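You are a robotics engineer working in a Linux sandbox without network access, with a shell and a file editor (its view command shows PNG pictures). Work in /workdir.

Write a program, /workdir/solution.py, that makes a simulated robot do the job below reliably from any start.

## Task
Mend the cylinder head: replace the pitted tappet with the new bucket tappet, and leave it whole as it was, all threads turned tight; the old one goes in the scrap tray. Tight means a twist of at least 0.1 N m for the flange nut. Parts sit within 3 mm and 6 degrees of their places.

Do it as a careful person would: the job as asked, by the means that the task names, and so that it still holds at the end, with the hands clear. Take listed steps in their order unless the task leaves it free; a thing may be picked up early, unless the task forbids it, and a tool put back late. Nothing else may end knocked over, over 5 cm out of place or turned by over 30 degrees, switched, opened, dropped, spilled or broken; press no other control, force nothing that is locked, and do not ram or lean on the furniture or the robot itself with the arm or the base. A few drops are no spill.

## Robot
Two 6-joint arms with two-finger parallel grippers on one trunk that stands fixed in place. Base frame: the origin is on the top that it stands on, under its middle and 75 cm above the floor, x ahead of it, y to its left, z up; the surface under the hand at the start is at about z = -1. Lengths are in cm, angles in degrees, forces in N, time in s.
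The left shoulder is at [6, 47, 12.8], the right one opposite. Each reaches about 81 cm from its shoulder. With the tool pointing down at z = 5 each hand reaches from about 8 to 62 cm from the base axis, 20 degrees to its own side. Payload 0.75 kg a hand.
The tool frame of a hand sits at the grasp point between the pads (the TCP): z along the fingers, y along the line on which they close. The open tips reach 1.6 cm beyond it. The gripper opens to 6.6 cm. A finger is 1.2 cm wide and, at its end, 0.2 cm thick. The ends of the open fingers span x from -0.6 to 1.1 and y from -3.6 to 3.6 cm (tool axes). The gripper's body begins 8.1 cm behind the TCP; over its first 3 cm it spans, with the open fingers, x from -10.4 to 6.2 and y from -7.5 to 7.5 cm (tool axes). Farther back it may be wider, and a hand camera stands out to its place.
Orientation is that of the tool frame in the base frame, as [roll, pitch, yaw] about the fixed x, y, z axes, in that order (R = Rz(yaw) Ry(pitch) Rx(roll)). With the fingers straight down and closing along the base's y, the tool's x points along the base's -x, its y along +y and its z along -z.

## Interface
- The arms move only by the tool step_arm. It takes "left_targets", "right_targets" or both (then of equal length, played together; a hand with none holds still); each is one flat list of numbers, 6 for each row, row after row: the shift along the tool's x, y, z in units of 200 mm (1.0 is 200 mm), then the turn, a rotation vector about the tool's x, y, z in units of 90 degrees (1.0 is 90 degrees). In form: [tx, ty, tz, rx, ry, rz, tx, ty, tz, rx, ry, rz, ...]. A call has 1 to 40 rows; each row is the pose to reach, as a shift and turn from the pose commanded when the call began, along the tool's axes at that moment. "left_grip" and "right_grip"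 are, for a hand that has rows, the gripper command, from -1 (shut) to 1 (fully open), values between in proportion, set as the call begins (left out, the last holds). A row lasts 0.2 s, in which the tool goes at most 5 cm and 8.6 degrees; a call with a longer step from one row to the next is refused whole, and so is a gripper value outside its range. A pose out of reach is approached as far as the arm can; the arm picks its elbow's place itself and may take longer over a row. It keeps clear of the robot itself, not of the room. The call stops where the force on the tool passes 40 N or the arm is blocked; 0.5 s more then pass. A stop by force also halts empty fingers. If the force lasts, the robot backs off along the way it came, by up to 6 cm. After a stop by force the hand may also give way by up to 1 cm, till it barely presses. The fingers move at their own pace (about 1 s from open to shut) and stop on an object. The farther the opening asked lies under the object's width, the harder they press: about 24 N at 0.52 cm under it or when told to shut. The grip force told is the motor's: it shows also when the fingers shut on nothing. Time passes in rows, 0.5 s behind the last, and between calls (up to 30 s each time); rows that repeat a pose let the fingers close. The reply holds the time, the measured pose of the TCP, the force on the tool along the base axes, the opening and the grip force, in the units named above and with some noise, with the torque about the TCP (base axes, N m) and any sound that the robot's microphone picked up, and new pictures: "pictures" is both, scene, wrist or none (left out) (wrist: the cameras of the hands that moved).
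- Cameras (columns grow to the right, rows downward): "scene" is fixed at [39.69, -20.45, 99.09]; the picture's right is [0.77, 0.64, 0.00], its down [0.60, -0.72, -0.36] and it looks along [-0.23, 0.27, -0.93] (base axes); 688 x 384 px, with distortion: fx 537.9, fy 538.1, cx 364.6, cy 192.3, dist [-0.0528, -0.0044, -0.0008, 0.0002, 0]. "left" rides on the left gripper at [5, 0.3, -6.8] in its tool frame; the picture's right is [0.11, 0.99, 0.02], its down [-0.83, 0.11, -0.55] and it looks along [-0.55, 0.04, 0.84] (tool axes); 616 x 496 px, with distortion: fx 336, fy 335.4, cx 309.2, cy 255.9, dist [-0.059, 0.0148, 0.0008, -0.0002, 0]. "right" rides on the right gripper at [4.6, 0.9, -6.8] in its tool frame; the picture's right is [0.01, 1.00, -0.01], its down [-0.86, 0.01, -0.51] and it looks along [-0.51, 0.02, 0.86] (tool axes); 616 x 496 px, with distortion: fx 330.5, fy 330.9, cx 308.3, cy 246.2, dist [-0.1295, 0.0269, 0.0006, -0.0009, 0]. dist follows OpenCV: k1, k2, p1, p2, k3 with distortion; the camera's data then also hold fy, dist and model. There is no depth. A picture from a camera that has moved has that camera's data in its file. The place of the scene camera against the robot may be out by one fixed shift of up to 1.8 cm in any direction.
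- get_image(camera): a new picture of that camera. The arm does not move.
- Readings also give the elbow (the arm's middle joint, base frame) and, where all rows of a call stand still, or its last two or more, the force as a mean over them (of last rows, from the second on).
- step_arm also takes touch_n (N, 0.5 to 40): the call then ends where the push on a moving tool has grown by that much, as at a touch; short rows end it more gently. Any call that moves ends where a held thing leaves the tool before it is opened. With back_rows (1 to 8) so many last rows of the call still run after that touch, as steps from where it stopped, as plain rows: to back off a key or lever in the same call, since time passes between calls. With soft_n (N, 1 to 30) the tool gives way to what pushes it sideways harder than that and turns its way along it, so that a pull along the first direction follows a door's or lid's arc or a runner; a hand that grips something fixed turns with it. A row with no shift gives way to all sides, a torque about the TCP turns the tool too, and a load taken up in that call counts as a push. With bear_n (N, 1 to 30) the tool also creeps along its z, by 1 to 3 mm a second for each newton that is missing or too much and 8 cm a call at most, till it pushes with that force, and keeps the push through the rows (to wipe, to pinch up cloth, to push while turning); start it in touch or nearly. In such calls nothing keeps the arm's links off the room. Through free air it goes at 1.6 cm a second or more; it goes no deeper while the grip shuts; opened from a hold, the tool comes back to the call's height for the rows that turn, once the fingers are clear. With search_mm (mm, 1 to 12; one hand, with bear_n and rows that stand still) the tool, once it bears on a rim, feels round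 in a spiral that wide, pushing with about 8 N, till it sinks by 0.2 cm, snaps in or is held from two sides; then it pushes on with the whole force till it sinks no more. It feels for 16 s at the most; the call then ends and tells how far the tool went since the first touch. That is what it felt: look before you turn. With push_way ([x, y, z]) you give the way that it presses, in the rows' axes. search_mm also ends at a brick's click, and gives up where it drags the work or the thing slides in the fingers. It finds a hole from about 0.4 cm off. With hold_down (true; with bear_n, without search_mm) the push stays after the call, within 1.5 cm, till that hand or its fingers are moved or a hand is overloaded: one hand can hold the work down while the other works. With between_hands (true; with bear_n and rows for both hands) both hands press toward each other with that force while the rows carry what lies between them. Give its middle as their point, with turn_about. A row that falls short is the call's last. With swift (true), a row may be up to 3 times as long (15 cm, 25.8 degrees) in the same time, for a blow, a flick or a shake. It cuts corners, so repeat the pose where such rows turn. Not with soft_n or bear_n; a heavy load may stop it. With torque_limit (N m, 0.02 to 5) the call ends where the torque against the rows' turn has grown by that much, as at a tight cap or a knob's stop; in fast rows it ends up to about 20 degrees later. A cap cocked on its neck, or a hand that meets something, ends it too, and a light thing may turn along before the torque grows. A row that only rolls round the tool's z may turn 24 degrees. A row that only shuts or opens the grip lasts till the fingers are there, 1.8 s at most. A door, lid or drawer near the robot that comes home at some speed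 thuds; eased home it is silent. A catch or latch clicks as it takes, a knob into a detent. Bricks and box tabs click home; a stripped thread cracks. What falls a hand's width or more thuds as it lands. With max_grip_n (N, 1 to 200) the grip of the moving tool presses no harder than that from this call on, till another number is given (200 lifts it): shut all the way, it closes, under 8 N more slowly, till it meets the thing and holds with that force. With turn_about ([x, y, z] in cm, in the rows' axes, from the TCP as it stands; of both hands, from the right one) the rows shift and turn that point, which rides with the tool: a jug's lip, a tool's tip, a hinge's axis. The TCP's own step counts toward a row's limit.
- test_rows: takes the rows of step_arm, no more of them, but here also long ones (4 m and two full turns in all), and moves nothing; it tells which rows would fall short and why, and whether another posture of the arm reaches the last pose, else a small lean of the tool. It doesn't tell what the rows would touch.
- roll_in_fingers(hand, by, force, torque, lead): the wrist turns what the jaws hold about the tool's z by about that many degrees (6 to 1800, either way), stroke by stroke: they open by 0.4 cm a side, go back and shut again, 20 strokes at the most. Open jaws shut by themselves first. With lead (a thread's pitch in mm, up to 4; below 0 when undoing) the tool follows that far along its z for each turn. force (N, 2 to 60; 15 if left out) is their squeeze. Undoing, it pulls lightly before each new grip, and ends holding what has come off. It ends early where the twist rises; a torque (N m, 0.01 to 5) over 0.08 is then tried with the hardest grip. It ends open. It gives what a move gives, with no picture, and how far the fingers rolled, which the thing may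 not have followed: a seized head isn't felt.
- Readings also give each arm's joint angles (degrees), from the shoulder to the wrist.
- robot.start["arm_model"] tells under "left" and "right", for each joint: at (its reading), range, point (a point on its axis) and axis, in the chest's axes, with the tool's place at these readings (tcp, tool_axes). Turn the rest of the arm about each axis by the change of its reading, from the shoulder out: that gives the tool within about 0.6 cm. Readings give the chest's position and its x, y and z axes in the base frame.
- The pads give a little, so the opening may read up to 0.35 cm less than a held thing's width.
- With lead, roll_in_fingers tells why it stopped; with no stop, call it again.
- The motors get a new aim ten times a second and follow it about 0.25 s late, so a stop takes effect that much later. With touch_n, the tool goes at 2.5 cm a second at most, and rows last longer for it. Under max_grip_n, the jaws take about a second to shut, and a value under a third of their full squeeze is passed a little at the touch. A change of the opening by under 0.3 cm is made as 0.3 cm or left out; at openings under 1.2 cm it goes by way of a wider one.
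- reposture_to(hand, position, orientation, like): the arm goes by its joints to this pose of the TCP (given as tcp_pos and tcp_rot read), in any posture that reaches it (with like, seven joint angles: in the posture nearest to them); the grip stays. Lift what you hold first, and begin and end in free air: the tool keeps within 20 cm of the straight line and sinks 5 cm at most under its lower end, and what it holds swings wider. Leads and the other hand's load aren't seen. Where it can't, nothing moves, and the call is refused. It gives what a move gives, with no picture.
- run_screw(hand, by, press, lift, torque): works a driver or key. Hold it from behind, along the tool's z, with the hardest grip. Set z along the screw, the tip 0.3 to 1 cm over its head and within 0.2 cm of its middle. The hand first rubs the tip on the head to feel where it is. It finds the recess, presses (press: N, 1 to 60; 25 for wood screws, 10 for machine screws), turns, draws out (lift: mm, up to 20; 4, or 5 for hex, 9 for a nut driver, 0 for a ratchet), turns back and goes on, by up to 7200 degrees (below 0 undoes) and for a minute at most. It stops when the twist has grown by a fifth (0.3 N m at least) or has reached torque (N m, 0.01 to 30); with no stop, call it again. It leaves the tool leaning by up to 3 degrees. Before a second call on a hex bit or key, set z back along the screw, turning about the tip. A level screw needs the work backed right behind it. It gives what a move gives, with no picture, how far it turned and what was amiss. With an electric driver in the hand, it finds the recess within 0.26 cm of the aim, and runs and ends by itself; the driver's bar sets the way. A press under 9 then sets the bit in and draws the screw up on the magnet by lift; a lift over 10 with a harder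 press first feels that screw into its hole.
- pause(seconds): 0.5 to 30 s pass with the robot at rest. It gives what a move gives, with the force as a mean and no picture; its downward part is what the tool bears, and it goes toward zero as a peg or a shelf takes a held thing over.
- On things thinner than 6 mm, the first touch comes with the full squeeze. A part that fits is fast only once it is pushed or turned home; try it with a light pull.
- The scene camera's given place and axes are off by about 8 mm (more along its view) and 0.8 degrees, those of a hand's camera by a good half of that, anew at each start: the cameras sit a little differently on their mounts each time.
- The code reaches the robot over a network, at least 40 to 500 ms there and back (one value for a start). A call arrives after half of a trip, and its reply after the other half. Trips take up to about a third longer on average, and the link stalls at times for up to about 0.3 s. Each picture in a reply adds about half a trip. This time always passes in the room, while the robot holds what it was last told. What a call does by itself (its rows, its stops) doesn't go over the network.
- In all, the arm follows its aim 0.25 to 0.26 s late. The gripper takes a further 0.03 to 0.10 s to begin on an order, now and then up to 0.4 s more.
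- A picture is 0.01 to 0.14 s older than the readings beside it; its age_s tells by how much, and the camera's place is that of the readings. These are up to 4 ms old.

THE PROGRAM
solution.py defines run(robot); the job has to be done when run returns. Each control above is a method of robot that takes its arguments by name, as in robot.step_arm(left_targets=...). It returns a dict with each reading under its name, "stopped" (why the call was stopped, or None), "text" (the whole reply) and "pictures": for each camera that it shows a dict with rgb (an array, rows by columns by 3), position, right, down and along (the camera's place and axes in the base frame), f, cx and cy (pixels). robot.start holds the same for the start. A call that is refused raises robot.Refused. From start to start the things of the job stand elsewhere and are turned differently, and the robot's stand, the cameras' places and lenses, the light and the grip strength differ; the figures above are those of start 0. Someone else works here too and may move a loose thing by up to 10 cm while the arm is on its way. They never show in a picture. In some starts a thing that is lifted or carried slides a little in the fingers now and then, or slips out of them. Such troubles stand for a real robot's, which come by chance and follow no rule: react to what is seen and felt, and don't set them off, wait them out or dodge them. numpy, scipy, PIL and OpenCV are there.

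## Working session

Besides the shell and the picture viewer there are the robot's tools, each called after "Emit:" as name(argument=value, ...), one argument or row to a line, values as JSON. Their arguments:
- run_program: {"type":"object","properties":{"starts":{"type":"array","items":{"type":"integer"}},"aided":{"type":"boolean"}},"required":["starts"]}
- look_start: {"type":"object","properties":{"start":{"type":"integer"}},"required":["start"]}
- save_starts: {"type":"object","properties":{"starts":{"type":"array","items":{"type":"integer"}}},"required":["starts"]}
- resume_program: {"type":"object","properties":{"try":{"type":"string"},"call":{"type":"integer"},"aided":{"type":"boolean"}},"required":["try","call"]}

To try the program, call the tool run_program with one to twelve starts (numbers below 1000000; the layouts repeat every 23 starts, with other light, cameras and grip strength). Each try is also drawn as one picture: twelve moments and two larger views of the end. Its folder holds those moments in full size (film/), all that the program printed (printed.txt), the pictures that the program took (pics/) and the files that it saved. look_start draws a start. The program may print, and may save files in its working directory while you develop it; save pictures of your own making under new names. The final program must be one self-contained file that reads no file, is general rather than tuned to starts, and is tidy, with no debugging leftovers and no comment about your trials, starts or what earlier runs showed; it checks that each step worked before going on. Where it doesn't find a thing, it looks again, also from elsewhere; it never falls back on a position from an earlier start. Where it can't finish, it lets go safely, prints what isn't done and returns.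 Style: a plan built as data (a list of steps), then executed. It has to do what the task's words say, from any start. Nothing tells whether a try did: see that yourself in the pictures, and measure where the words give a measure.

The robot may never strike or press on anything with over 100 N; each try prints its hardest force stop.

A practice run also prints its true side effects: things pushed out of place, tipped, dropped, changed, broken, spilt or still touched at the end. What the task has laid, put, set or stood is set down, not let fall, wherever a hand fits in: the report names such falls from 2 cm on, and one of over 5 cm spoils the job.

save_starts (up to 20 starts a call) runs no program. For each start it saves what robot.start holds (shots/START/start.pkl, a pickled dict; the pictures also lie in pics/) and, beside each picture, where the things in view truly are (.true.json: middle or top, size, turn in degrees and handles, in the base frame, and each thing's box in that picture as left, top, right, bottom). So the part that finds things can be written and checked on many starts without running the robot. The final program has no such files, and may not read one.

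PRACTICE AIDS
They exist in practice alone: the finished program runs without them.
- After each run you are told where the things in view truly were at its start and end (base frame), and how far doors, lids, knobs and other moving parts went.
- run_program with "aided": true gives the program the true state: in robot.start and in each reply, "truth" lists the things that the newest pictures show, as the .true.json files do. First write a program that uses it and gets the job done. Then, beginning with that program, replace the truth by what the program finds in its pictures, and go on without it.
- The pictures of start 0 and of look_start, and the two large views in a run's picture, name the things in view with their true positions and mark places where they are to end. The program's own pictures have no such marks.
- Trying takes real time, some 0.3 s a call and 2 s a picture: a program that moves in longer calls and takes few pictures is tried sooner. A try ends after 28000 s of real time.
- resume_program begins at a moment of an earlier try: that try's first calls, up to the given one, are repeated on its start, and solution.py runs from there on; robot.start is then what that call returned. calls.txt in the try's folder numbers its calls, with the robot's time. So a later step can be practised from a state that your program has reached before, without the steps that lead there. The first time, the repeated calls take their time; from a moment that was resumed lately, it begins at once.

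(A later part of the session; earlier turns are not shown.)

```bash
cd /workdir && cat src/80_steps*
```

```text
# ---------------------------------------------------------------------------------------------------- the nuts

PITCH, FREE_RISE = 0.125, 0.73
TIGHT = 0.13


class NutTurner:
    """A hand that turns one nut on its stud, stroke by stroke; way is 1 to undo it and -1 to do it up."""
    LONG, SHORT, SLIGHT = 120, 60, 28

    def __init__(self, hands, nut, way):
        self.hands, self.nut, self.way = hands, nut, way
        self.arm = hands.nearest_arm(nut.home[:3, 3])
        self.rise = self.top = FREE_RISE * nut.size
        self.yaw = self.stroke_start(hands.head.yaw + 90)

    def stroke_start(self, flats):
        """The tool's yaw on the nut's flats from which a stroke stays clear of the wrist's limit and of the mast."""
        middle = -10 * self.arm.sign - self.way * self.LONG / 2
        return middle + wrap(flats - middle, 60)

    def on_nut(self, above=0.0):
        rise = np.clip(self.rise, 0, self.top)
        return frame(self.nut.home[:3, 3] + (rise + above + TIP - NUT.depth) * UP, down(self.yaw))

    def gauge(self):
        """See how high the nut sits on its stud and how it is turned."""
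        nut, view = self.nut, self.hands.look(self.arm)
        shifts = grid([0], [-0.14, -0.07, 0, 0.07, 0.14], np.arange(-0.1, 1.1, 0.1)).reshape(-1, 3)
        pose = best_match(view, nut.shape, [nut.home @ frame(axes=turn("z", yaw)) for yaw in range(0, 60, 6)],
                          shifts @ turn("z", self.arm.yaw).T)
        pose, score = fit_shape(view, nut.shape, pose, [0.02, 0.1, 0.5, 0.5, 0.5, 10], turn("z", self.arm.yaw))
        trace_part("  gauge", self.hands, view, nut, pose, "score", score)
        if score < Hands.CLEAR_MATCH - 0.05:
            nut.note_miss()
            raise Trouble(f"the {nut.name} is not seen on its stud")
        nut.pose = frame([*nut.home[:2, 3], pose[2, 3]], turn("z", yaw_of(pose)))
        return pose[2, 3] - nut.home[2, 3]

    def engage(self):
        """Bring the open fingers down beside the nut's flats."""
        self.hands.travel(self.arm, self.on_nut(2.0), NUT.opening, True)
        self.rise = float(np.clip(self.gauge(), 0, self.top))
        self.yaw = self.stroke_start(yaw_of(self.nut.pose))
        self.arm.settle(self.on_nut(1.4), 0.12, 0.3)
        self.arm.move(self.on_nut(), 0.4)

    def check_grip(self):
        if self.arm.opening < 0.7 * NUT.width:
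            self.hands.let_go(self.arm, self.nut)
            raise Trouble(f"the fingers came off the {self.nut.name}")

    def stroke(self, angle):
        """Go back to the flats, grip and turn; tells whether the twist ended it.

        A short stroke is slow and firm, with the nut in the middle of the pads, which lies beside the tool's axis.
        """
        arm, degrees, firm = self.arm, self.way * angle, angle < self.LONG
        if abs(self.yaw - arm.yaw) > 3 or arm.opening < 2:
            arm.spin(self.yaw - arm.yaw, grip=NUT.opening)
        goal = shifted(self.on_nut(), -0.25 * firm * down(self.yaw + degrees / 3)[:, 0])
        arm.settle(goal, 0.13 if firm else 0.22, 0.18, 4)
        self.rise += PITCH * degrees / 360
        options = {"torque_limit": TIGHT} if self.way < 0 else {}
        reply = arm.spin(degrees, (self.on_nut() - goal)[2, 3], 6 if firm else 23.9, grip=0, **options)
        trace("  stroke", firm, arm.position - goal[:3, 3], "rise", self.rise, "turned", arm.yaw - self.yaw, "open", arm.opening, "T", arm.reading("torque")[2], (reply["stopped"] or "")[25:60])
        self.check_grip()
        if reply["stopped"]:
            self.yaw = self.stroke_start(arm.yaw)
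        return "torque grew" in (reply["stopped"] or "")

    def comes_off(self):
        """Pull lightly, a little at a time; tells whether the nut follows till it is clear of its stud."""
        arm, held = self.arm, self.arm.pose
        for aim in np.arange(0.45, 2.0, 0.45):
            arm.move(shifted(held, aim * UP), 0.3, pressing=True)
            risen = arm.position[2] - held[2, 3]
            trace("  lift test", aim, risen, self.rise, arm.push)
            self.check_grip()
            if risen > 1.0:
                return True
            if aim - risen > np.interp(-arm.push, [11, 12, 17], [0.9, 0.25, 0]):
                break
        arm.move(held)
        return False

    def slacken(self):
        self.engage()
        before = yaw_of(self.nut.pose)
        self.stroke(self.SLIGHT)
        self.hands.let_go(self.arm, self.nut)
        self.gauge()
        if abs(wrap(yaw_of(self.nut.pose) - before, 60)) < 10:
            raise Trouble(f"the {self.nut.name} does not turn")

    def undo(self):
        arm, nut = self.arm, self.nut
        self.engage()
        for count in range(30):
            self.stroke(self.LONG if count else self.SHORT)
            held = arm.pose
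            if self.rise > self.top - 0.06 and self.comes_off():
                nut.pose = arm.pose @ inv(held) @ frame(nut.home[:3, 3] + self.top * UP, turn("z", yaw_of(held)))
                self.hands.note_load(arm, nut)
                return
        self.hands.let_go(arm, nut)
        raise Trouble(f"the {nut.name} does not come off")

    def start(self):
        """Set the held nut on its stud and turn it, till a pull shows that the thread has taken it."""
        arm, nut = self.arm, self.nut
        for attempt in range(7):
            pose = nut.home @ frame(axes=turn("z", self.yaw - yaw_of(nut.home @ inv(arm.in_hand))))
            self.hands.hover(arm, pose, 0.07)
            self.hands.press(arm, shifted(pose @ inv(arm.in_hand), (self.top + 0.25) * UP), 0.15)
            if norm((nut.pose - pose)[:2, 3]) > 0.11 + 0.03 * attempt:
                continue
            arm.spin(-self.LONG, -PITCH * self.LONG / 360, 12)
            if not self.comes_off():
                arm.load, nut.pose, nut.state = None, nut.home, FITTED
                self.rise -= PITCH * self.LONG / 360
                return
        raise Trouble(f"the {nut.name} does not go onto its thread")

    def do_up(self):
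        """Turn the nut until the twist rises; gives the number of strokes that this took."""
        for count in range(1, 45):
            if self.stroke(self.SHORT if self.rise < 0.15 else self.LONG) and self.rise < 0.4:
                return count
        self.hands.let_go(self.arm, self.nut)
        raise Trouble(f"the {self.nut.name} does not get tight")

    def wring(self):
        """Go on by a degree or two at a time, till the wrist holds a twist that is well above tight."""
        for _ in range(8):
            self.arm.spin(-1.5)
            trace("  wring", self.arm.yaw, self.arm.reading("torque")[2], self.arm.opening, self.arm.reading("contact_force"))
            self.check_grip()
            if self.arm.reading("torque")[2] > 2 * TIGHT:
                return

    def leave(self):
        self.hands.let_go(self.arm, self.nut)
        if self.gauge() > 0.22:
            raise Trouble(f"the {self.nut.name} is not down on its cap")


# ---------------------------------------------------------------------------------------------------- the repair

NUTS = ["first nut", "second nut", "third nut", "fourth nut"]
CAPS = ["first bearing cap", "second bearing cap"]


class Repair(Hands):
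    """The steps of the repair. Each can be tried again from wherever it broke off."""

    def add_part(self, name, kind, *place):
        self.parts[name] = Part(name, kind, self.head.size, frame(self.head.at(*place), self.head.axes))
        return self.parts[name]

    def survey(self):
        self.views, self.calibration = [], None
        for arm in self.arms:
            self.calibrate(arm)
        self.head = max((Head(self.head.position, self.head.yaw - half, self.head.size) for half in (0, 180)),
                        key=lambda head: self.flange_seen(self.views, frame(head.at(0, 0, AXIS_HEIGHT), head.axes)))
        self.bench = Bench(self.head, self.views)
        for name, place in zip(NUTS, product(BEARINGS, (-STUD_SPAN, STUD_SPAN))):
            self.add_part(name, NUT, *place, NUT_TOP)
        for name, bearing_x in zip(CAPS, BEARINGS):
            self.add_part(name, CAP, bearing_x, 0, CAP_TOP)
        self.add_part("camshaft", SHAFT, 0, 0, AXIS_HEIGHT)
        trace_survey(self)

    def find_spare(self, name):
        if name not in self.parts:
            new = self.add_part(name, TAPPET, 0, 0, TAPPET_TOP)
            new.home, new.state = None, LOST
            self.recognise_among(new, self.candidates(self.views, new, TAPPET.rests[:1], [15, 0], [35, 48])[:4])
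        self.locate(name)

    def locate(self, name):
        part = self.parts[name]
        if not self.find(part):
            raise Trouble(f"the {name} was not found")
        self.set_right(part)
        return part

    def slacken(self, name):
        """The nuts of a cap are eased by turns, since one that bears the whole load alone is hard to undo."""
        if self.locate(name).state == FITTED:
            NutTurner(self, self.parts[name], 1).slacken()

    def take_off(self, name):
        """A nut or a cap that falls is left until the camshaft, which may hide it or bar the way to it, is off."""
        part = self.parts[name]
        if self.parts["camshaft"].state == FITTED:
            self.find(part)
        else:
            self.locate(name)
        arm = self.nearest_arm(part.home[:3, 3])
        if part.state == FITTED and part.kind is NUT:
            NutTurner(self, part, 1).undo()
        elif part.state in (FITTED, UNSEATED):
            self.take_out(part, arm)
        if part.state == HELD:
            self.park(self.holder(part), arm)

    def spot_pitted(self, name):
        """The pitted tappet is the one with a rusty top."""
        rust, looks = np.zeros(len(SEATS)), 0
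        for along in (-4, 4, 0, -8, 8):
            view = self.look_at(self.nearest_arm(self.head.position), self.head.at(along, 0, TAPPET_TOP), 20)
            if view is None:
                continue
            pixels = view.project(self.head.at(np.array([1.15 * circle(16) + [seat, 0, TAPPET_TOP] for seat in SEATS])))
            warmth = view.sample(pixels, np.ascontiguousarray(self.bench.tints(view).real)) * view.shows(pixels)
            rust, looks = np.maximum(rust, np.percentile(warmth, 60, axis=1)), looks + 1
            trace("  rust", rust)
            if looks > 1 and rust.max() > np.sort(rust)[-2] + 0.12:
                for index, seat in enumerate(SEATS):
                    self.add_part(name if index == rust.argmax() else f"tappet {index}", TAPPET, seat, 0, TAPPET_TOP)
                return
        raise Trouble("no tappet looks pitted")

    def look_for_tray(self, arms):
        """Find the tray where it last was, or around that place; False if these arms see it nowhere."""
        middle = self.head.at(0, 0, -DECK_HEIGHT) if self.bench.tray is None else self.bench.tray
        for point in middle + AROUND:
            view = self.look_at(min(arms, key=lambda arm: norm(arm.base - point)), point, 25)
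            seen = view and self.bench.find_tray([view])
            trace("  tray", point, seen)
            if seen is not None:
                self.bench.tray = seen
                return True
        return False

    def tray_pose(self, arm):
        """The pose in which the held part is best stood in the tray; None if that is out of the arm's reach."""
        shifts, turns = np.r_[np.zeros((1, 3)), circle(6)], range(0, 360, 15)
        poses = np.array([arm.load.laid(self.bench.tray + shift, turn("z", yaw) @ self.landing(arm))
                          for shift in shifts for yaw in turns])
        extra = 0.1 * norm(shifts, axis=1).repeat(len(turns))
        cost, index = self.cheapest(arm, poses @ inv(arm.in_hand), TAPPET.opening, extra)
        trace(" tray_pose", arm.side, self.bench.tray, cost)
        return poses[index] if cost < (2.0 if arm is self.nearest_arm(self.bench.tray) else 0.9) else None

    def draw_out(self, name):
        old = self.parts[name]
        if self.find(old) and old.state in (FITTED, UNSEATED):
            self.take_out(old, self.nearest_arm(old.position if self.bench.tray is None else self.bench.tray))

    def scrap(self, name):
        old = self.parts[name]
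        if self.bench.tray is None and not self.look_for_tray([self.holder(old)] if old.state == HELD else self.arms):
            raise Trouble("the scrap tray was not found")
        for _ in range(7):
            if not self.find(old):
                raise Trouble(f"the {name} was not found")
            self.draw_out(name)
            if old.state == LOOSE and not old.dropped and self.bench.in_tray(carry(old.pose, old.waist), 5.5):
                return
            before = self.bench.tray
            arm = self.take_anyhow(old, self.nearest_arm(before))
            if self.tray_pose(arm) is None or not self.look_for_tray([arm]):
                self.park(arm, self.nearest_arm(before))
            elif norm(self.bench.tray - before) < 2 and self.tray_pose(arm) is not None:
                self.check_hold(arm)
                self.set_down(arm, self.tray_pose(arm))
        raise Trouble(f"the {name} did not get into the tray")

    def put_back(self, name, aside=np.zeros(3)):
        part = self.locate(name)
        if part.state == UNSEATED:
            self.take_out(part, self.busy)
        if part.state != FITTED:
            self.seat(self.take_for_fitting(part, self.arms), aside)
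        if part.state != FITTED:
            raise Trouble(f"the {name} does not sit in its place")

    def upside_down(self, tappet):
        """A tappet's ends differ only in their chamfers: 0.8 mm at the crown and 1 mm at the foot."""
        widths = []
        for across in circle(8)[:4]:
            view = self.look_at(self.nearest_arm(tappet.position), tappet.position, 13, across)
            if view and self.sight(view, tappet, 0.6):
                widths.append(chamfer_width(view, tappet.pose, tappet.size))
                trace("  chamfer", 10 * widths[-1], between(unit(view.pose[:3, 3] - tappet.position), UP))
        widths = [width for width in widths if 0.06 < width < 0.125]
        return len(widths) > 1 and np.median(widths) > 0.094

    def fit_tappet(self, name, old_name):
        new = self.locate(name)
        if new.ever_dropped and new.state == LOOSE and self.upside_down(new):
            new.pose = new.pose @ frame(2 * new.waist, turn("y", 180))
            raise Trouble(f"the {name} stands upside down")
        home = new.home = self.parts[old_name].home
        gap = min((self.head.local(home[:3, 3])[0] - bearing_x for bearing_x in BEARINGS), key=abs)
        self.put_back(name, 0.3 * np.sign(gap) * self.head.axes[:, 0])

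    def screw_on(self, name):
        """A nut that is found at the very top of its stud may not be in the thread, and is set on anew."""
        nut = self.locate(name)
        turner = NutTurner(self, nut, -1)
        if nut.state == FITTED:
            turner.engage()
            if turner.rise > turner.top - 0.15:
                NutTurner(self, nut, 1).undo()
        if nut.state != FITTED:
            self.take_for_fitting(nut, [turner.arm])
            turner.start()
        turner.do_up()
        turner.leave()

    def tighten(self, name):
        """A tight nut resists a fresh grip on its flats from the first stroke on."""
        turner = NutTurner(self, self.locate(name), -1)
        turner.engage()
        turner.rise = 0.0
        strokes = turner.do_up()
        turner.wring()
        turner.leave()
        if strokes > 1:
            raise Trouble(f"the {name} still turns")

    def withdraw(self):
        if self.busy:
            self.travel(self.busy, self.home(self.busy), look=True)

    def break_off(self):
        """Set down what a hand still holds, on a free place or else right where it is, and take the hands clear."""
        for arm in self.arms:
            with suppress(*MISHAPS):
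                if arm.load:
                    self.park(arm, arm)
            with suppress(*MISHAPS):
                if arm.load:
                    arm.move(frame(self.bench.floor(arm.position) + TIP * UP, arm.pose[:3, :3]), 1.0, touch_n=15)
                    self.let_go(arm, arm.load)
        with suppress(*MISHAPS):
            self.withdraw()


@dataclass(frozen=True)
class Step:
    title: str
    action: object
    names: tuple = ()
    blocking: bool = True  # whether the later steps cannot be done without it

    def __str__(self):
        return self.title.format(*self.names)


def for_each(names, title, action, blocking=True):
    return [Step(title, action, (name,), blocking) for name in names]


PLAN = [
    Step("look over the bench", Repair.survey),
    Step("find the {}", Repair.find_spare, ("new tappet",)),
    *for_each(2 * NUTS, "slacken the {} a little", Repair.slacken, blocking=False),
    *for_each(NUTS + CAPS + ["camshaft"], "take the {} off and lay it aside", Repair.take_off),
    *for_each(NUTS + CAPS, "see that the {} lies aside", Repair.take_off, blocking=False),
    Step("find the {}", Repair.spot_pitted, ("pitted tappet",)),
    Step("draw the {} out of its seat", Repair.draw_out, ("pitted tappet",)),
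    Step("put the {} in the scrap tray", Repair.scrap, ("pitted tappet",), blocking=False),
    Step("fit the {} in place of the {}", Repair.fit_tappet, ("new tappet", "pitted tappet")),
    *for_each(["camshaft"] + CAPS, "put the {} back", Repair.put_back),
    *for_each(NUTS, "screw the {} on", Repair.screw_on, blocking=False),
    *for_each(NUTS, "turn the {} tight", Repair.tighten, blocking=False),
    Step("take the hands clear", Repair.withdraw),
]


def perform(repair, step, tries=8):
    """Try a step until it works; gives what went wrong the last time if it never does."""
    mishap = None
    repair.start_afresh()
    for _ in range(tries):
        try:
            trace("STEP", step)
            step.action(repair, *step.names)
            return None
        except MISHAPS as error:
            trace("TROUBLE", error if isinstance(error, Trouble) else "CRASH " + traceback.format_exc())
            mishap = error
            print(f"While trying to {step}: {mishap}.")
    return mishap


def run(robot):
    repair = Repair(robot)
    trace_job(repair)
    undone = []
    for index, step in enumerate(PLAN):
        mishap = perform(repair, step)
        if mishap:
            repair.break_off()
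            undone.append(f"{step} ({mishap})")
            if step.blocking:
                undone += map(str, PLAN[index + 1:-1])
                break
    print(f"Not done: {'; '.join(undone)}." if undone else "The head is mended.")
```

```bash
cd /workdir && cat src/30_arm* src/20_view*
```

```text
# ---------------------------------------------------------------------------------------------------- arms

OPEN = 6.6
TIP = 1.6
PAD = np.array([0.3, 0.0, TIP - 0.45])
# Outline of a fingertip as its camera sees it, in tool axes with y counted from the gripping face.
FINGER = np.array([[1.16, 0.88, 0], [0.845, 0.166, TIP], [0.845, 0, TIP], [-0.152, 0, TIP], [-0.717, 0.15, 0]])


def pad_at(point, yaw, lean):
    """The pose of the tool that has a point between the ends of its pads."""
    return frame(point, down(yaw, lean)) @ frame(-PAD)


def raised(pose, distance):
    """A pose of the tool moved upward along the faces of its pads."""
    return shifted(pose, distance * unit(UP - pose[2, 1] * pose[:3, 1]))


def finger_edges(opening):
    parts = polyline(FINGER[:2], 0.16), polyline(FINGER[2:], 0.16)
    points = np.vstack([part[0] for part in parts]) + [0, opening / 2, 0]
    tangents = np.vstack([part[1] for part in parts])
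    return np.r_[points, points * [1, -1, 1]], np.r_[tangents, tangents * [-1, 1, -1]]


def finger_mask(view, eye):
    """The pixels that the fingers cover."""
    back = np.linspace(0, 3.4, 18)[:, None]
    outline = np.r_[FINGER[1] + back[::-1] * (FINGER[0] - FINGER[1]), FINGER[2:3],
                    FINGER[3] + back * (FINGER[4] - FINGER[3])] + [0, view.opening / 2, 0]
    mask = np.zeros(view.grey.shape, np.uint8)
    for side in (-1, 1):
        pixels = view.project(outline * [1, side, 1], eye)
        pixels = pixels[pixels[:, 0] > -999]
        beyond = [pixels[-1] + [0, 900], pixels[0] + [900 * side, 900], pixels[0] + [900 * side, 0]]
        cv2.fillPoly(mask, [np.r_[pixels, beyond].astype(np.int32)], 255)
    return cv2.dilate(mask, np.ones((5, 5)))


class Chain:
    """The kinematics of one arm."""
    USED = [0, 1, 3, 4, 5, 6]

    def __init__(self, model, chest):
        self.zero = np.radians(np.array(model["at"])[self.USED])
        self.points = np.array(model["point"])[self.USED] + chest
        self.axes = unit(np.array(model["axis"])[self.USED])
        self.tool = frame(model["tcp"] + chest, Rotation.from_matrix(np.array(model["tool_axes"]).T).as_matrix())

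    def links(self, joints):
        poses = [np.eye(4)]
        for axis, point, angle in zip(self.axes, self.points, joints - self.zero):
            axes = rotation(axis * angle)
            poses.append(poses[-1] @ frame(point - axes @ point, axes))
        return poses[1:]

    def pose(self, joints):
        return self.links(joints)[-1] @ self.tool

    def solve(self, goal, joints, still=()):
        """Joints for a pose; with some joints kept still, the position goes before the orientation."""
        joints = joints.copy()
        weight = np.repeat([1.0, 2.0 if still else 20.0], 3)
        free = [j for j in range(6) if j not in still]
        for _ in range(40):
            links = self.links(joints)
            pose = links[-1] @ self.tool
            axes = np.array([link[:3, :3] @ axis for link, axis in zip(links, self.axes)])
            levers = pose[:3, 3] - np.array([carry(link, point) for link, point in zip(links, self.points)])
            slopes = (np.c_[np.cross(axes, levers), axes] * weight)[free]
            error = np.r_[goal[:3, 3] - pose[:3, 3], rotation_vector(goal[:3, :3] @ pose[:3, :3].T)] * weight
            step = np.linalg.solve(slopes @ slopes.T + 0.01 * np.eye(len(free)), slopes @ error)
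            joints[free] += step * min(1.0, 0.3 / (np.abs(step).max() + 1e-12))
            if np.abs(step).max() < 1e-5:
                break
        return joints

    def strain(self, poses):
        """How near poses bring the arm to its limits: 0 at ease, 1 at a limit."""
        shoulder, elbow, wrist = self.points[[1, 2, 4]]
        fingers, closing = poses[:, :3, 2], poses[:, :3, 1]
        reach = poses[:, :3, 3] - norm(self.tool[:3, 3] - wrist) * fingers - shoulder
        stretch = norm(reach, axis=1) / (norm(elbow - shoulder) + norm(wrist - elbow))
        slope = np.arcsin(unit(reach)[:, 2:]) - np.arccos(np.minimum(stretch, 1))[:, None]
        forearm = np.cos(slope) * unit(reach * FLAT) + np.sin(slope) * UP
        hinge = unit(np.cross(forearm, fingers))
        bend, roll = between(forearm, fingers), between(hinge, closing)
        twist = between(hinge, unit(np.cross(UP, reach)))
        body = carry_each(poses, grid([-4.3, 4.3], [-7.5, 0, 7.5], [-7]).reshape(-1, 3))
        gap = rod_distance(body, shoulder * FLAT, shoulder - 2 * UP, 9.0).min(axis=1)
        return np.max([0 * bend, (stretch - 0.88) / 0.105, (bend - 105) / 19, (35 - bend) / 25, (roll - 140) / 30,
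                       (twist - 50) / 70, (22 - norm(reach * FLAT, axis=1)) / 10, 1 - gap / 2.5], axis=0) ** 4


class Arm:
    """One arm, moved by its true pose: the readings corrected by joint offsets and by the newest look."""
    SHOULDER = 1
    LEAST_MOVE = np.radians([0.03, 0.05, 0.05, 0.08, 0.06, 0.3])

    def __init__(self, robot, side):
        self.robot, self.side = robot, side
        self.chain = Chain(robot.start["arm_model"][side], np.array(robot.start["chest position"]))
        self.base = self.chain.points[self.SHOULDER]
        self.sign = np.sign(self.base[1])
        self.play = np.radians([0.14, 1.05, 0.42, 0.15, 0.2, 0.17])
        self.wound = np.zeros(6)
        self.bias, self.fix = np.zeros(6), np.eye(4)
        self.eye = self.told_eye = self.view = None
        self.load = self.in_hand = self.held_width = None
        self.take(robot.start)

    @property
    def pose(self):
        return self.fix @ self.chain.pose(self.joints + self.bias)

    @property
    def position(self):
        return self.pose[:3, 3]

    @property
    def yaw(self):
        return yaw_of(self.pose)

    @property
    def push(self):
        return self.reading("contact_force")[2]

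    @property
    def keeps_aim(self):
        return "commanded pose is now the measured" not in self.reply["text"]

    def reading(self, name):
        return np.array(self.reply[f"{self.side}_{name}"])

    def take(self, reply):
        self.reply = reply
        read = frame(self.reading("tcp_pos"), Rotation.from_euler("xyz", self.reading("tcp_rot"), True).as_matrix())
        self.joints = self.chain.solve(read, np.radians(self.reading("joint angles")[Chain.USED]))
        self.opening = float(self.reading("opening"))
        self.view = View(reply["pictures"][self.side]) if self.side in (reply.get("pictures") or {}) else None
        if self.view:
            if self.eye is None:
                self.eye = self.told_eye = inv(read) @ self.view.pose
            self.view.arm, self.view.joints, self.view.opening = self, self.joints, self.opening
            self.place_view(self.view, self.fix)
        if self.load:
            self.load.pose = self.pose @ self.in_hand
            self.load.last_held = self.load.position
            if self.opening < self.held_width - 0.7:
                part, self.load = self.load, None
                part.state, part.dropped, part.ever_dropped = LOST, True, True
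                raise Trouble(f"the {part.name} slipped out of the fingers")
        return reply

    def place_view(self, view, fix=np.eye(4)):
        view.tool = fix @ self.chain.pose(view.joints + self.bias)
        view.pose, view.covered = view.tool @ self.eye, finger_mask(view, self.eye)

    def joints_for(self, goal, near=None, still=()):
        near = self.joints if near is None else near
        return self.chain.solve(inv(self.fix) @ goal, near + self.bias, still) - self.bias

    def send(self, steps, grip=None, look=False, **options):
        rows = [np.r_[step[:3, 3] / 20, np.degrees(rotation_vector(step[:3, :3])) / 90] for step in steps]
        options[f"{self.side}_targets"] = [round(float(value), 6) for value in np.ravel(rows)]
        if grip is not None:
            options[f"{self.side}_grip"] = float(np.clip(2 * grip / OPEN - 1, -1, 1))
        if look:
            options["pictures"] = "wrist"
        try:
            return self.take(self.robot.step_arm(**options))
        except self.robot.Refused as refusal:
            raise Trouble(f"a move of the {self.side} arm was refused ({refusal})") from refusal

    def stay(self, rows=1, **options):
        before = self.joints
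        reply = self.send([np.eye(4)] * rows, **options)
        self.wound = (self.wound + before - self.joints) * (self.keeps_aim and "bear_n" not in options)
        return reply

    def follow(self, poses, still=(), pressing=False, **options):
        """Go through poses, a row for each, leading each joint by the play that its friction leaves."""
        while len(poses) > 38:
            reply, poses = self.follow(poses[:30], grip=options.get("grip")), poses[30:]
            if reply["stopped"]:
                return reply
        first, count = self.joints, len(poses)
        joints, wound, aims = first, self.wound, []
        for pose in poses:
            change = self.joints_for(pose, joints, still) - joints
            moving = np.abs(change) * count > self.LEAST_MOVE
            wound = np.where(moving, np.sign(change) * self.play, np.clip(wound, -self.play / 2, self.play / 2))
            if count > 1 and not aims:
                aims.append(self.chain.pose(joints + wound))
            joints = joints + change
            aims.append(self.chain.pose(joints + wound))
        reply = self.send(inv(self.chain.pose(first + self.wound)) @ np.array(aims + aims[-1:]), **options)
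        left = joints + wound - self.joints
        moved = moving & ((np.abs(self.joints - first) > np.radians(0.1)) | (count > 3))
        if not self.keeps_aim:
            self.wound = np.zeros(6)
        elif pressing and not reply["stopped"]:
            self.wound = left
        else:
            if count <= 2 and not reply["stopped"]:
                reversed_now = moved & (np.sign(wound) * self.wound < -0.2 * self.play)
                learnt = np.clip(left * np.sign(wound), 0.3 * self.play, 1.7 * self.play + 0.002)
                self.play = np.where(reversed_now, 0.85 * self.play + 0.15 * learnt, self.play)
            self.wound = np.where(moved, np.sign(wound) * self.play, np.clip(left, -self.play, self.play))
        return reply

    def move(self, goal, pace=3.0, **options):
        """Go straight to a pose; the shoulder, which has the most play, takes no part in a slight move."""
        slight = (abs(self.joints_for(goal) - self.joints)[self.SHOULDER] < np.radians(0.45)
                  and norm(goal[:3, 3] - self.position) < 5)
        return self.follow(straight(self.pose, goal, pace), (self.SHOULDER,) if slight else (), **options)

    def arc(self, start, goal, height, pull):
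        """Poses on a way round the shoulder that keeps over a height and never overwinds the wrist."""
        ends = []
        for pose in (start, goal):
            reach = (pose[:3, 3] - self.base) * FLAT
            heading = wrap(bearing(reach) + 45 * self.sign) - 45 * self.sign
            axes = turn("z", -heading) @ pose[:3, :3]
            tilt = np.degrees(rotation_vector(axes @ down(yaw_of(axes)).T))
            ends.append(np.r_[heading, yaw_of(axes), norm(reach), max(pose[2, 3], height), tilt])
        change = ends[1] - ends[0]
        length = norm([np.radians(change[0]) * max(end[2] for end in ends), abs(change[2]) + 3 * pull, change[3]])
        poses = []
        for part in np.linspace(0, 1, int(max(length / 3, (abs(change[:2].sum()) + norm(change[4:])) / 6)) + 2):
            heading, yaw, radius, level, *tilt = ends[0] + part * change
            ahead = frame([radius - pull * np.sin(np.pi * part), 0, level], rotation(np.radians(tilt)) @ down(yaw))
            poses.append(frame(self.base * FLAT, turn("z", heading)) @ ahead)
        return poses

    def spin(self, degrees, rise=0.0, pace=23.9, **options):
        """Set the grip, then roll about the tool's axis, anticlockwise as seen from above."""
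        parts = np.linspace(0, 1, int(np.ceil(abs(degrees) / pace)) + 1)
        steps = [frame([0, 0, -rise * part], turn("z", -degrees * part)) for part in parts]
        aim = self.chain.pose(self.joints + self.wound) @ steps[-1]
        reply = self.send(steps, **options)
        self.wound = np.clip(self.chain.solve(aim, self.joints) - self.joints, -self.play, self.play) * self.keeps_aim
        return reply

    def settle(self, goal, within=0.06, height=0.2, tries=6):
        """Repeat a short move until the tool rests close enough to the goal, or on something above it."""
        for _ in range(tries):
            miss = goal[:3, 3] - self.position
            if miss[2] < 0 and self.push > 24:
                self.move(shifted(self.pose, 0.1 * UP))
                break
            if norm(miss[:2]) < within and abs(miss[2]) < height and askew(goal, self.pose) < 0.6 + 10 * within:
                break
            self.move(goal)


# ---------------------------------------------------------------------------------------------------- pictures

class View:
    """A picture with the pose of its camera."""

    def __init__(self, picture):
        self.colour = cv2.GaussianBlur(picture["rgb"].astype(np.float32), (0, 0), 0.7)
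        self.grey = self.colour.mean(axis=2)
        self.focal = np.array([picture["f"], picture.get("fy", picture["f"])])
        self.centre = np.array([picture["cx"], picture["cy"]])
        self.lens = np.array(picture.get("dist", np.zeros(5)), float)
        axes = Rotation.from_matrix(np.c_[picture["right"], picture["down"], picture["along"]]).as_matrix()
        self.pose = frame(picture["position"], axes)
        self.covered = np.zeros(self.grey.shape, np.uint8)
        self.arm = self.joints = self.tool = self.opening = self.head = None

    def project(self, points, pose=None):
        pose = self.pose if pose is None else pose
        local = (np.asarray(points, float) - pose[:3, 3]) @ pose[:3, :3]
        x, y = np.moveaxis(local[..., :2] / np.maximum(local[..., 2:], 0.01), -1, 0)
        r2 = np.minimum(x * x + y * y, 2.5)
        k1, k2, p1, p2, k3 = self.lens
        gain = 1 + r2 * (k1 + r2 * (k2 + r2 * k3)) + 2 * p1 * y + 2 * p2 * x
        bent = np.stack([x * gain + p2 * r2, y * gain + p1 * r2], axis=-1)
        return np.where((r2 < 2.5)[..., None], bent * self.focal + self.centre, -999.0)

    def rays(self, pixels):
        pixels = np.asarray(pixels, float)
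        matrix = np.array([[self.focal[0], 0, self.centre[0]], [0, self.focal[1], self.centre[1]], [0, 0, 1]])
        flat = cv2.undistortPointsIter(pixels.reshape(-1, 1, 2), matrix, self.lens, None, None,
                                       (cv2.TERM_CRITERIA_COUNT, 20, 0))[:, 0]
        return (np.c_[flat, np.ones(len(flat))] @ self.pose[:3, :3].T).reshape(pixels.shape[:-1] + (3,))

    def on_level(self, pixels, height):
        rays = self.rays(pixels)
        return self.pose[:3, 3] + rays * (height - self.pose[2, 3]) / np.minimum(rays[..., 2:], -1e-3)

    def holds(self, pixels, margin=2):
        return ((pixels >= margin) & (pixels <= np.array(self.grey.shape[::-1]) - 1 - margin)).all(axis=-1)

    def sample(self, pixels, image=None):
        image = self.grey if image is None else image
        flat = np.asarray(pixels, np.float32).reshape(-1, 2)
        sheet = np.resize(flat, (len(flat) // 1024 + 1, 1024, 2))
        values = cv2.remap(image, sheet, None, cv2.INTER_LINEAR, borderMode=cv2.BORDER_REPLICATE)
        return values.reshape(-1, *image.shape[2:])[:len(flat)].reshape(pixels.shape[:-1] + image.shape[2:])

    def outline(self, points, tangents, pose=None):
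        """Pixels of edge points and their normals, which point outward for an outline that runs anticlockwise."""
        pixels = self.project(points, pose)
        along = unit(self.project(points + 0.01 * tangents, pose) - pixels)
        return pixels, along[..., ::-1] * [-1, 1]

    def edges(self, pixels, normals, reach, sign=0):
        """The strongest edge along each normal (sign 1: lighter outside, 0: any change of colour), and its strength."""
        steps = np.arange(-reach - 1, reach + 1.01, 0.5)
        lines = pixels[:, None] + steps[:, None] * normals[:, None]
        along = normals[:, None, ::-1] * [1, -1]
        profile = self.sample(np.array([lines - along, lines, lines + along]), self.colour).mean(axis=0)
        slope = profile[:, 2:] - profile[:, :-2]
        slope = sign * slope.mean(axis=2) if sign else np.sqrt((slope ** 2).mean(axis=2))
        best = slope[:, 1:-1].argmax(axis=1) + 1
        before, peak, after = (slope[np.arange(len(best)), best + k] for k in (-1, 0, 1))
        bend = np.minimum(before - 2 * peak + after, -1e-6)
        offset = steps[best + 1] + np.clip(0.25 * (before - after) / bend, -0.5, 0.5)
        return pixels + offset[:, None] * normals, np.where((peak >= before) & (peak >= after), peak, 0.0)

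    def edge_maps(self, slack):
        """For each of 12 directions, how clearly an edge with that normal passes within slack pixels."""
        light = np.log(self.colour + 25)
        slopes = cv2.Sobel(light, -1, 1, 0) + 1j * cv2.Sobel(light, -1, 0, 1)
        squared = (slopes ** 2).mean(axis=2)
        power, angle = np.abs(squared), np.angle(squared)
        clarity = power / (0.05 + 0.7 * power + 0.3 * cv2.dilate(power, np.ones((3, 3))))
        spread = cv2.getStructuringElement(cv2.MORPH_ELLIPSE, (2 * slack + 1,) * 2)
        return np.array([cv2.dilate(clarity * np.maximum(0, 3 * np.cos(angle - k * np.pi / 6) - 2), spread)
                         for k in range(12)])

    def cover(self, points):
        """Leave out the pixels within the outline of some points."""
        pixels = self.project(points)
        pixels = pixels[pixels[:, 0] > -999].astype(np.int32)
        if len(pixels):
            cv2.fillConvexPoly(self.covered, cv2.convexHull(pixels), 255)

    def shows(self, pixels):
        """Whether pixels lie in the picture and clear of the hand."""
        return self.holds(pixels) & (self.sample(pixels, self.covered) == 0)


def dark_discs(view, height, radius):
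    """Pixels of the centres of all whole dark discs of about that radius on a level."""
    ground = cv2.morphologyEx(view.grey, cv2.MORPH_CLOSE, np.ones((61, 61), np.uint8))
    dark = (view.grey < 0.55 * ground).astype(np.uint8)
    ring, found = circle(24), []
    for contour in cv2.findContours(dark, cv2.RETR_LIST, cv2.CHAIN_APPROX_NONE)[0]:
        if not 12 <= len(contour) <= 250:
            continue
        rim = view.on_level(contour[:, 0], height)
        centre = (rim.max(axis=0) + rim.min(axis=0)) / 2
        spokes = norm(rim - centre, axis=1)
        size = spokes.mean()
        if not 0.6 * radius < size < 1.3 * radius or spokes.std() > 0.2 * radius:
            continue
        for reach in (3, 2):
            pixels, normals = view.outline(centre + size * ring, np.cross(UP, ring))
            spokes = norm(view.on_level(view.edges(pixels, normals, reach, 1)[0], height) - centre, axis=1)
            fit = np.linalg.lstsq(ring + UP, spokes, rcond=None)[0]
            centre, size = centre + fit * [1, 1, 0], fit[2]
        rough = np.abs(spokes - (ring + UP) @ fit).max() / size
        inside = view.sample(view.project(centre + 0.45 * size * ring)).max()
        outside = np.percentile(view.sample(view.project(centre + 1.4 * size * ring)), 30)
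        if view.holds(pixels).all() and rough < 0.09 and abs(size / radius - 1) < 0.2 and inside < 0.6 * outside:
            found.append(view.project(centre))
    return np.array(found).reshape(-1, 2)


def polyline(corners, spacing, trim=0.12):
    """Points and tangents along straight edges, kept off the corners."""
    points, tangents = [], []
    for a, b in zip(corners[:-1], corners[1:]):
        parts = np.linspace(trim, 1 - trim, max(3, round(norm(b - a) / spacing)))
        points.append(a + parts[:, None] * (b - a))
        tangents.append(np.tile(unit(b - a), (len(parts), 1)))
    return np.vstack(points), np.vstack(tangents)
```

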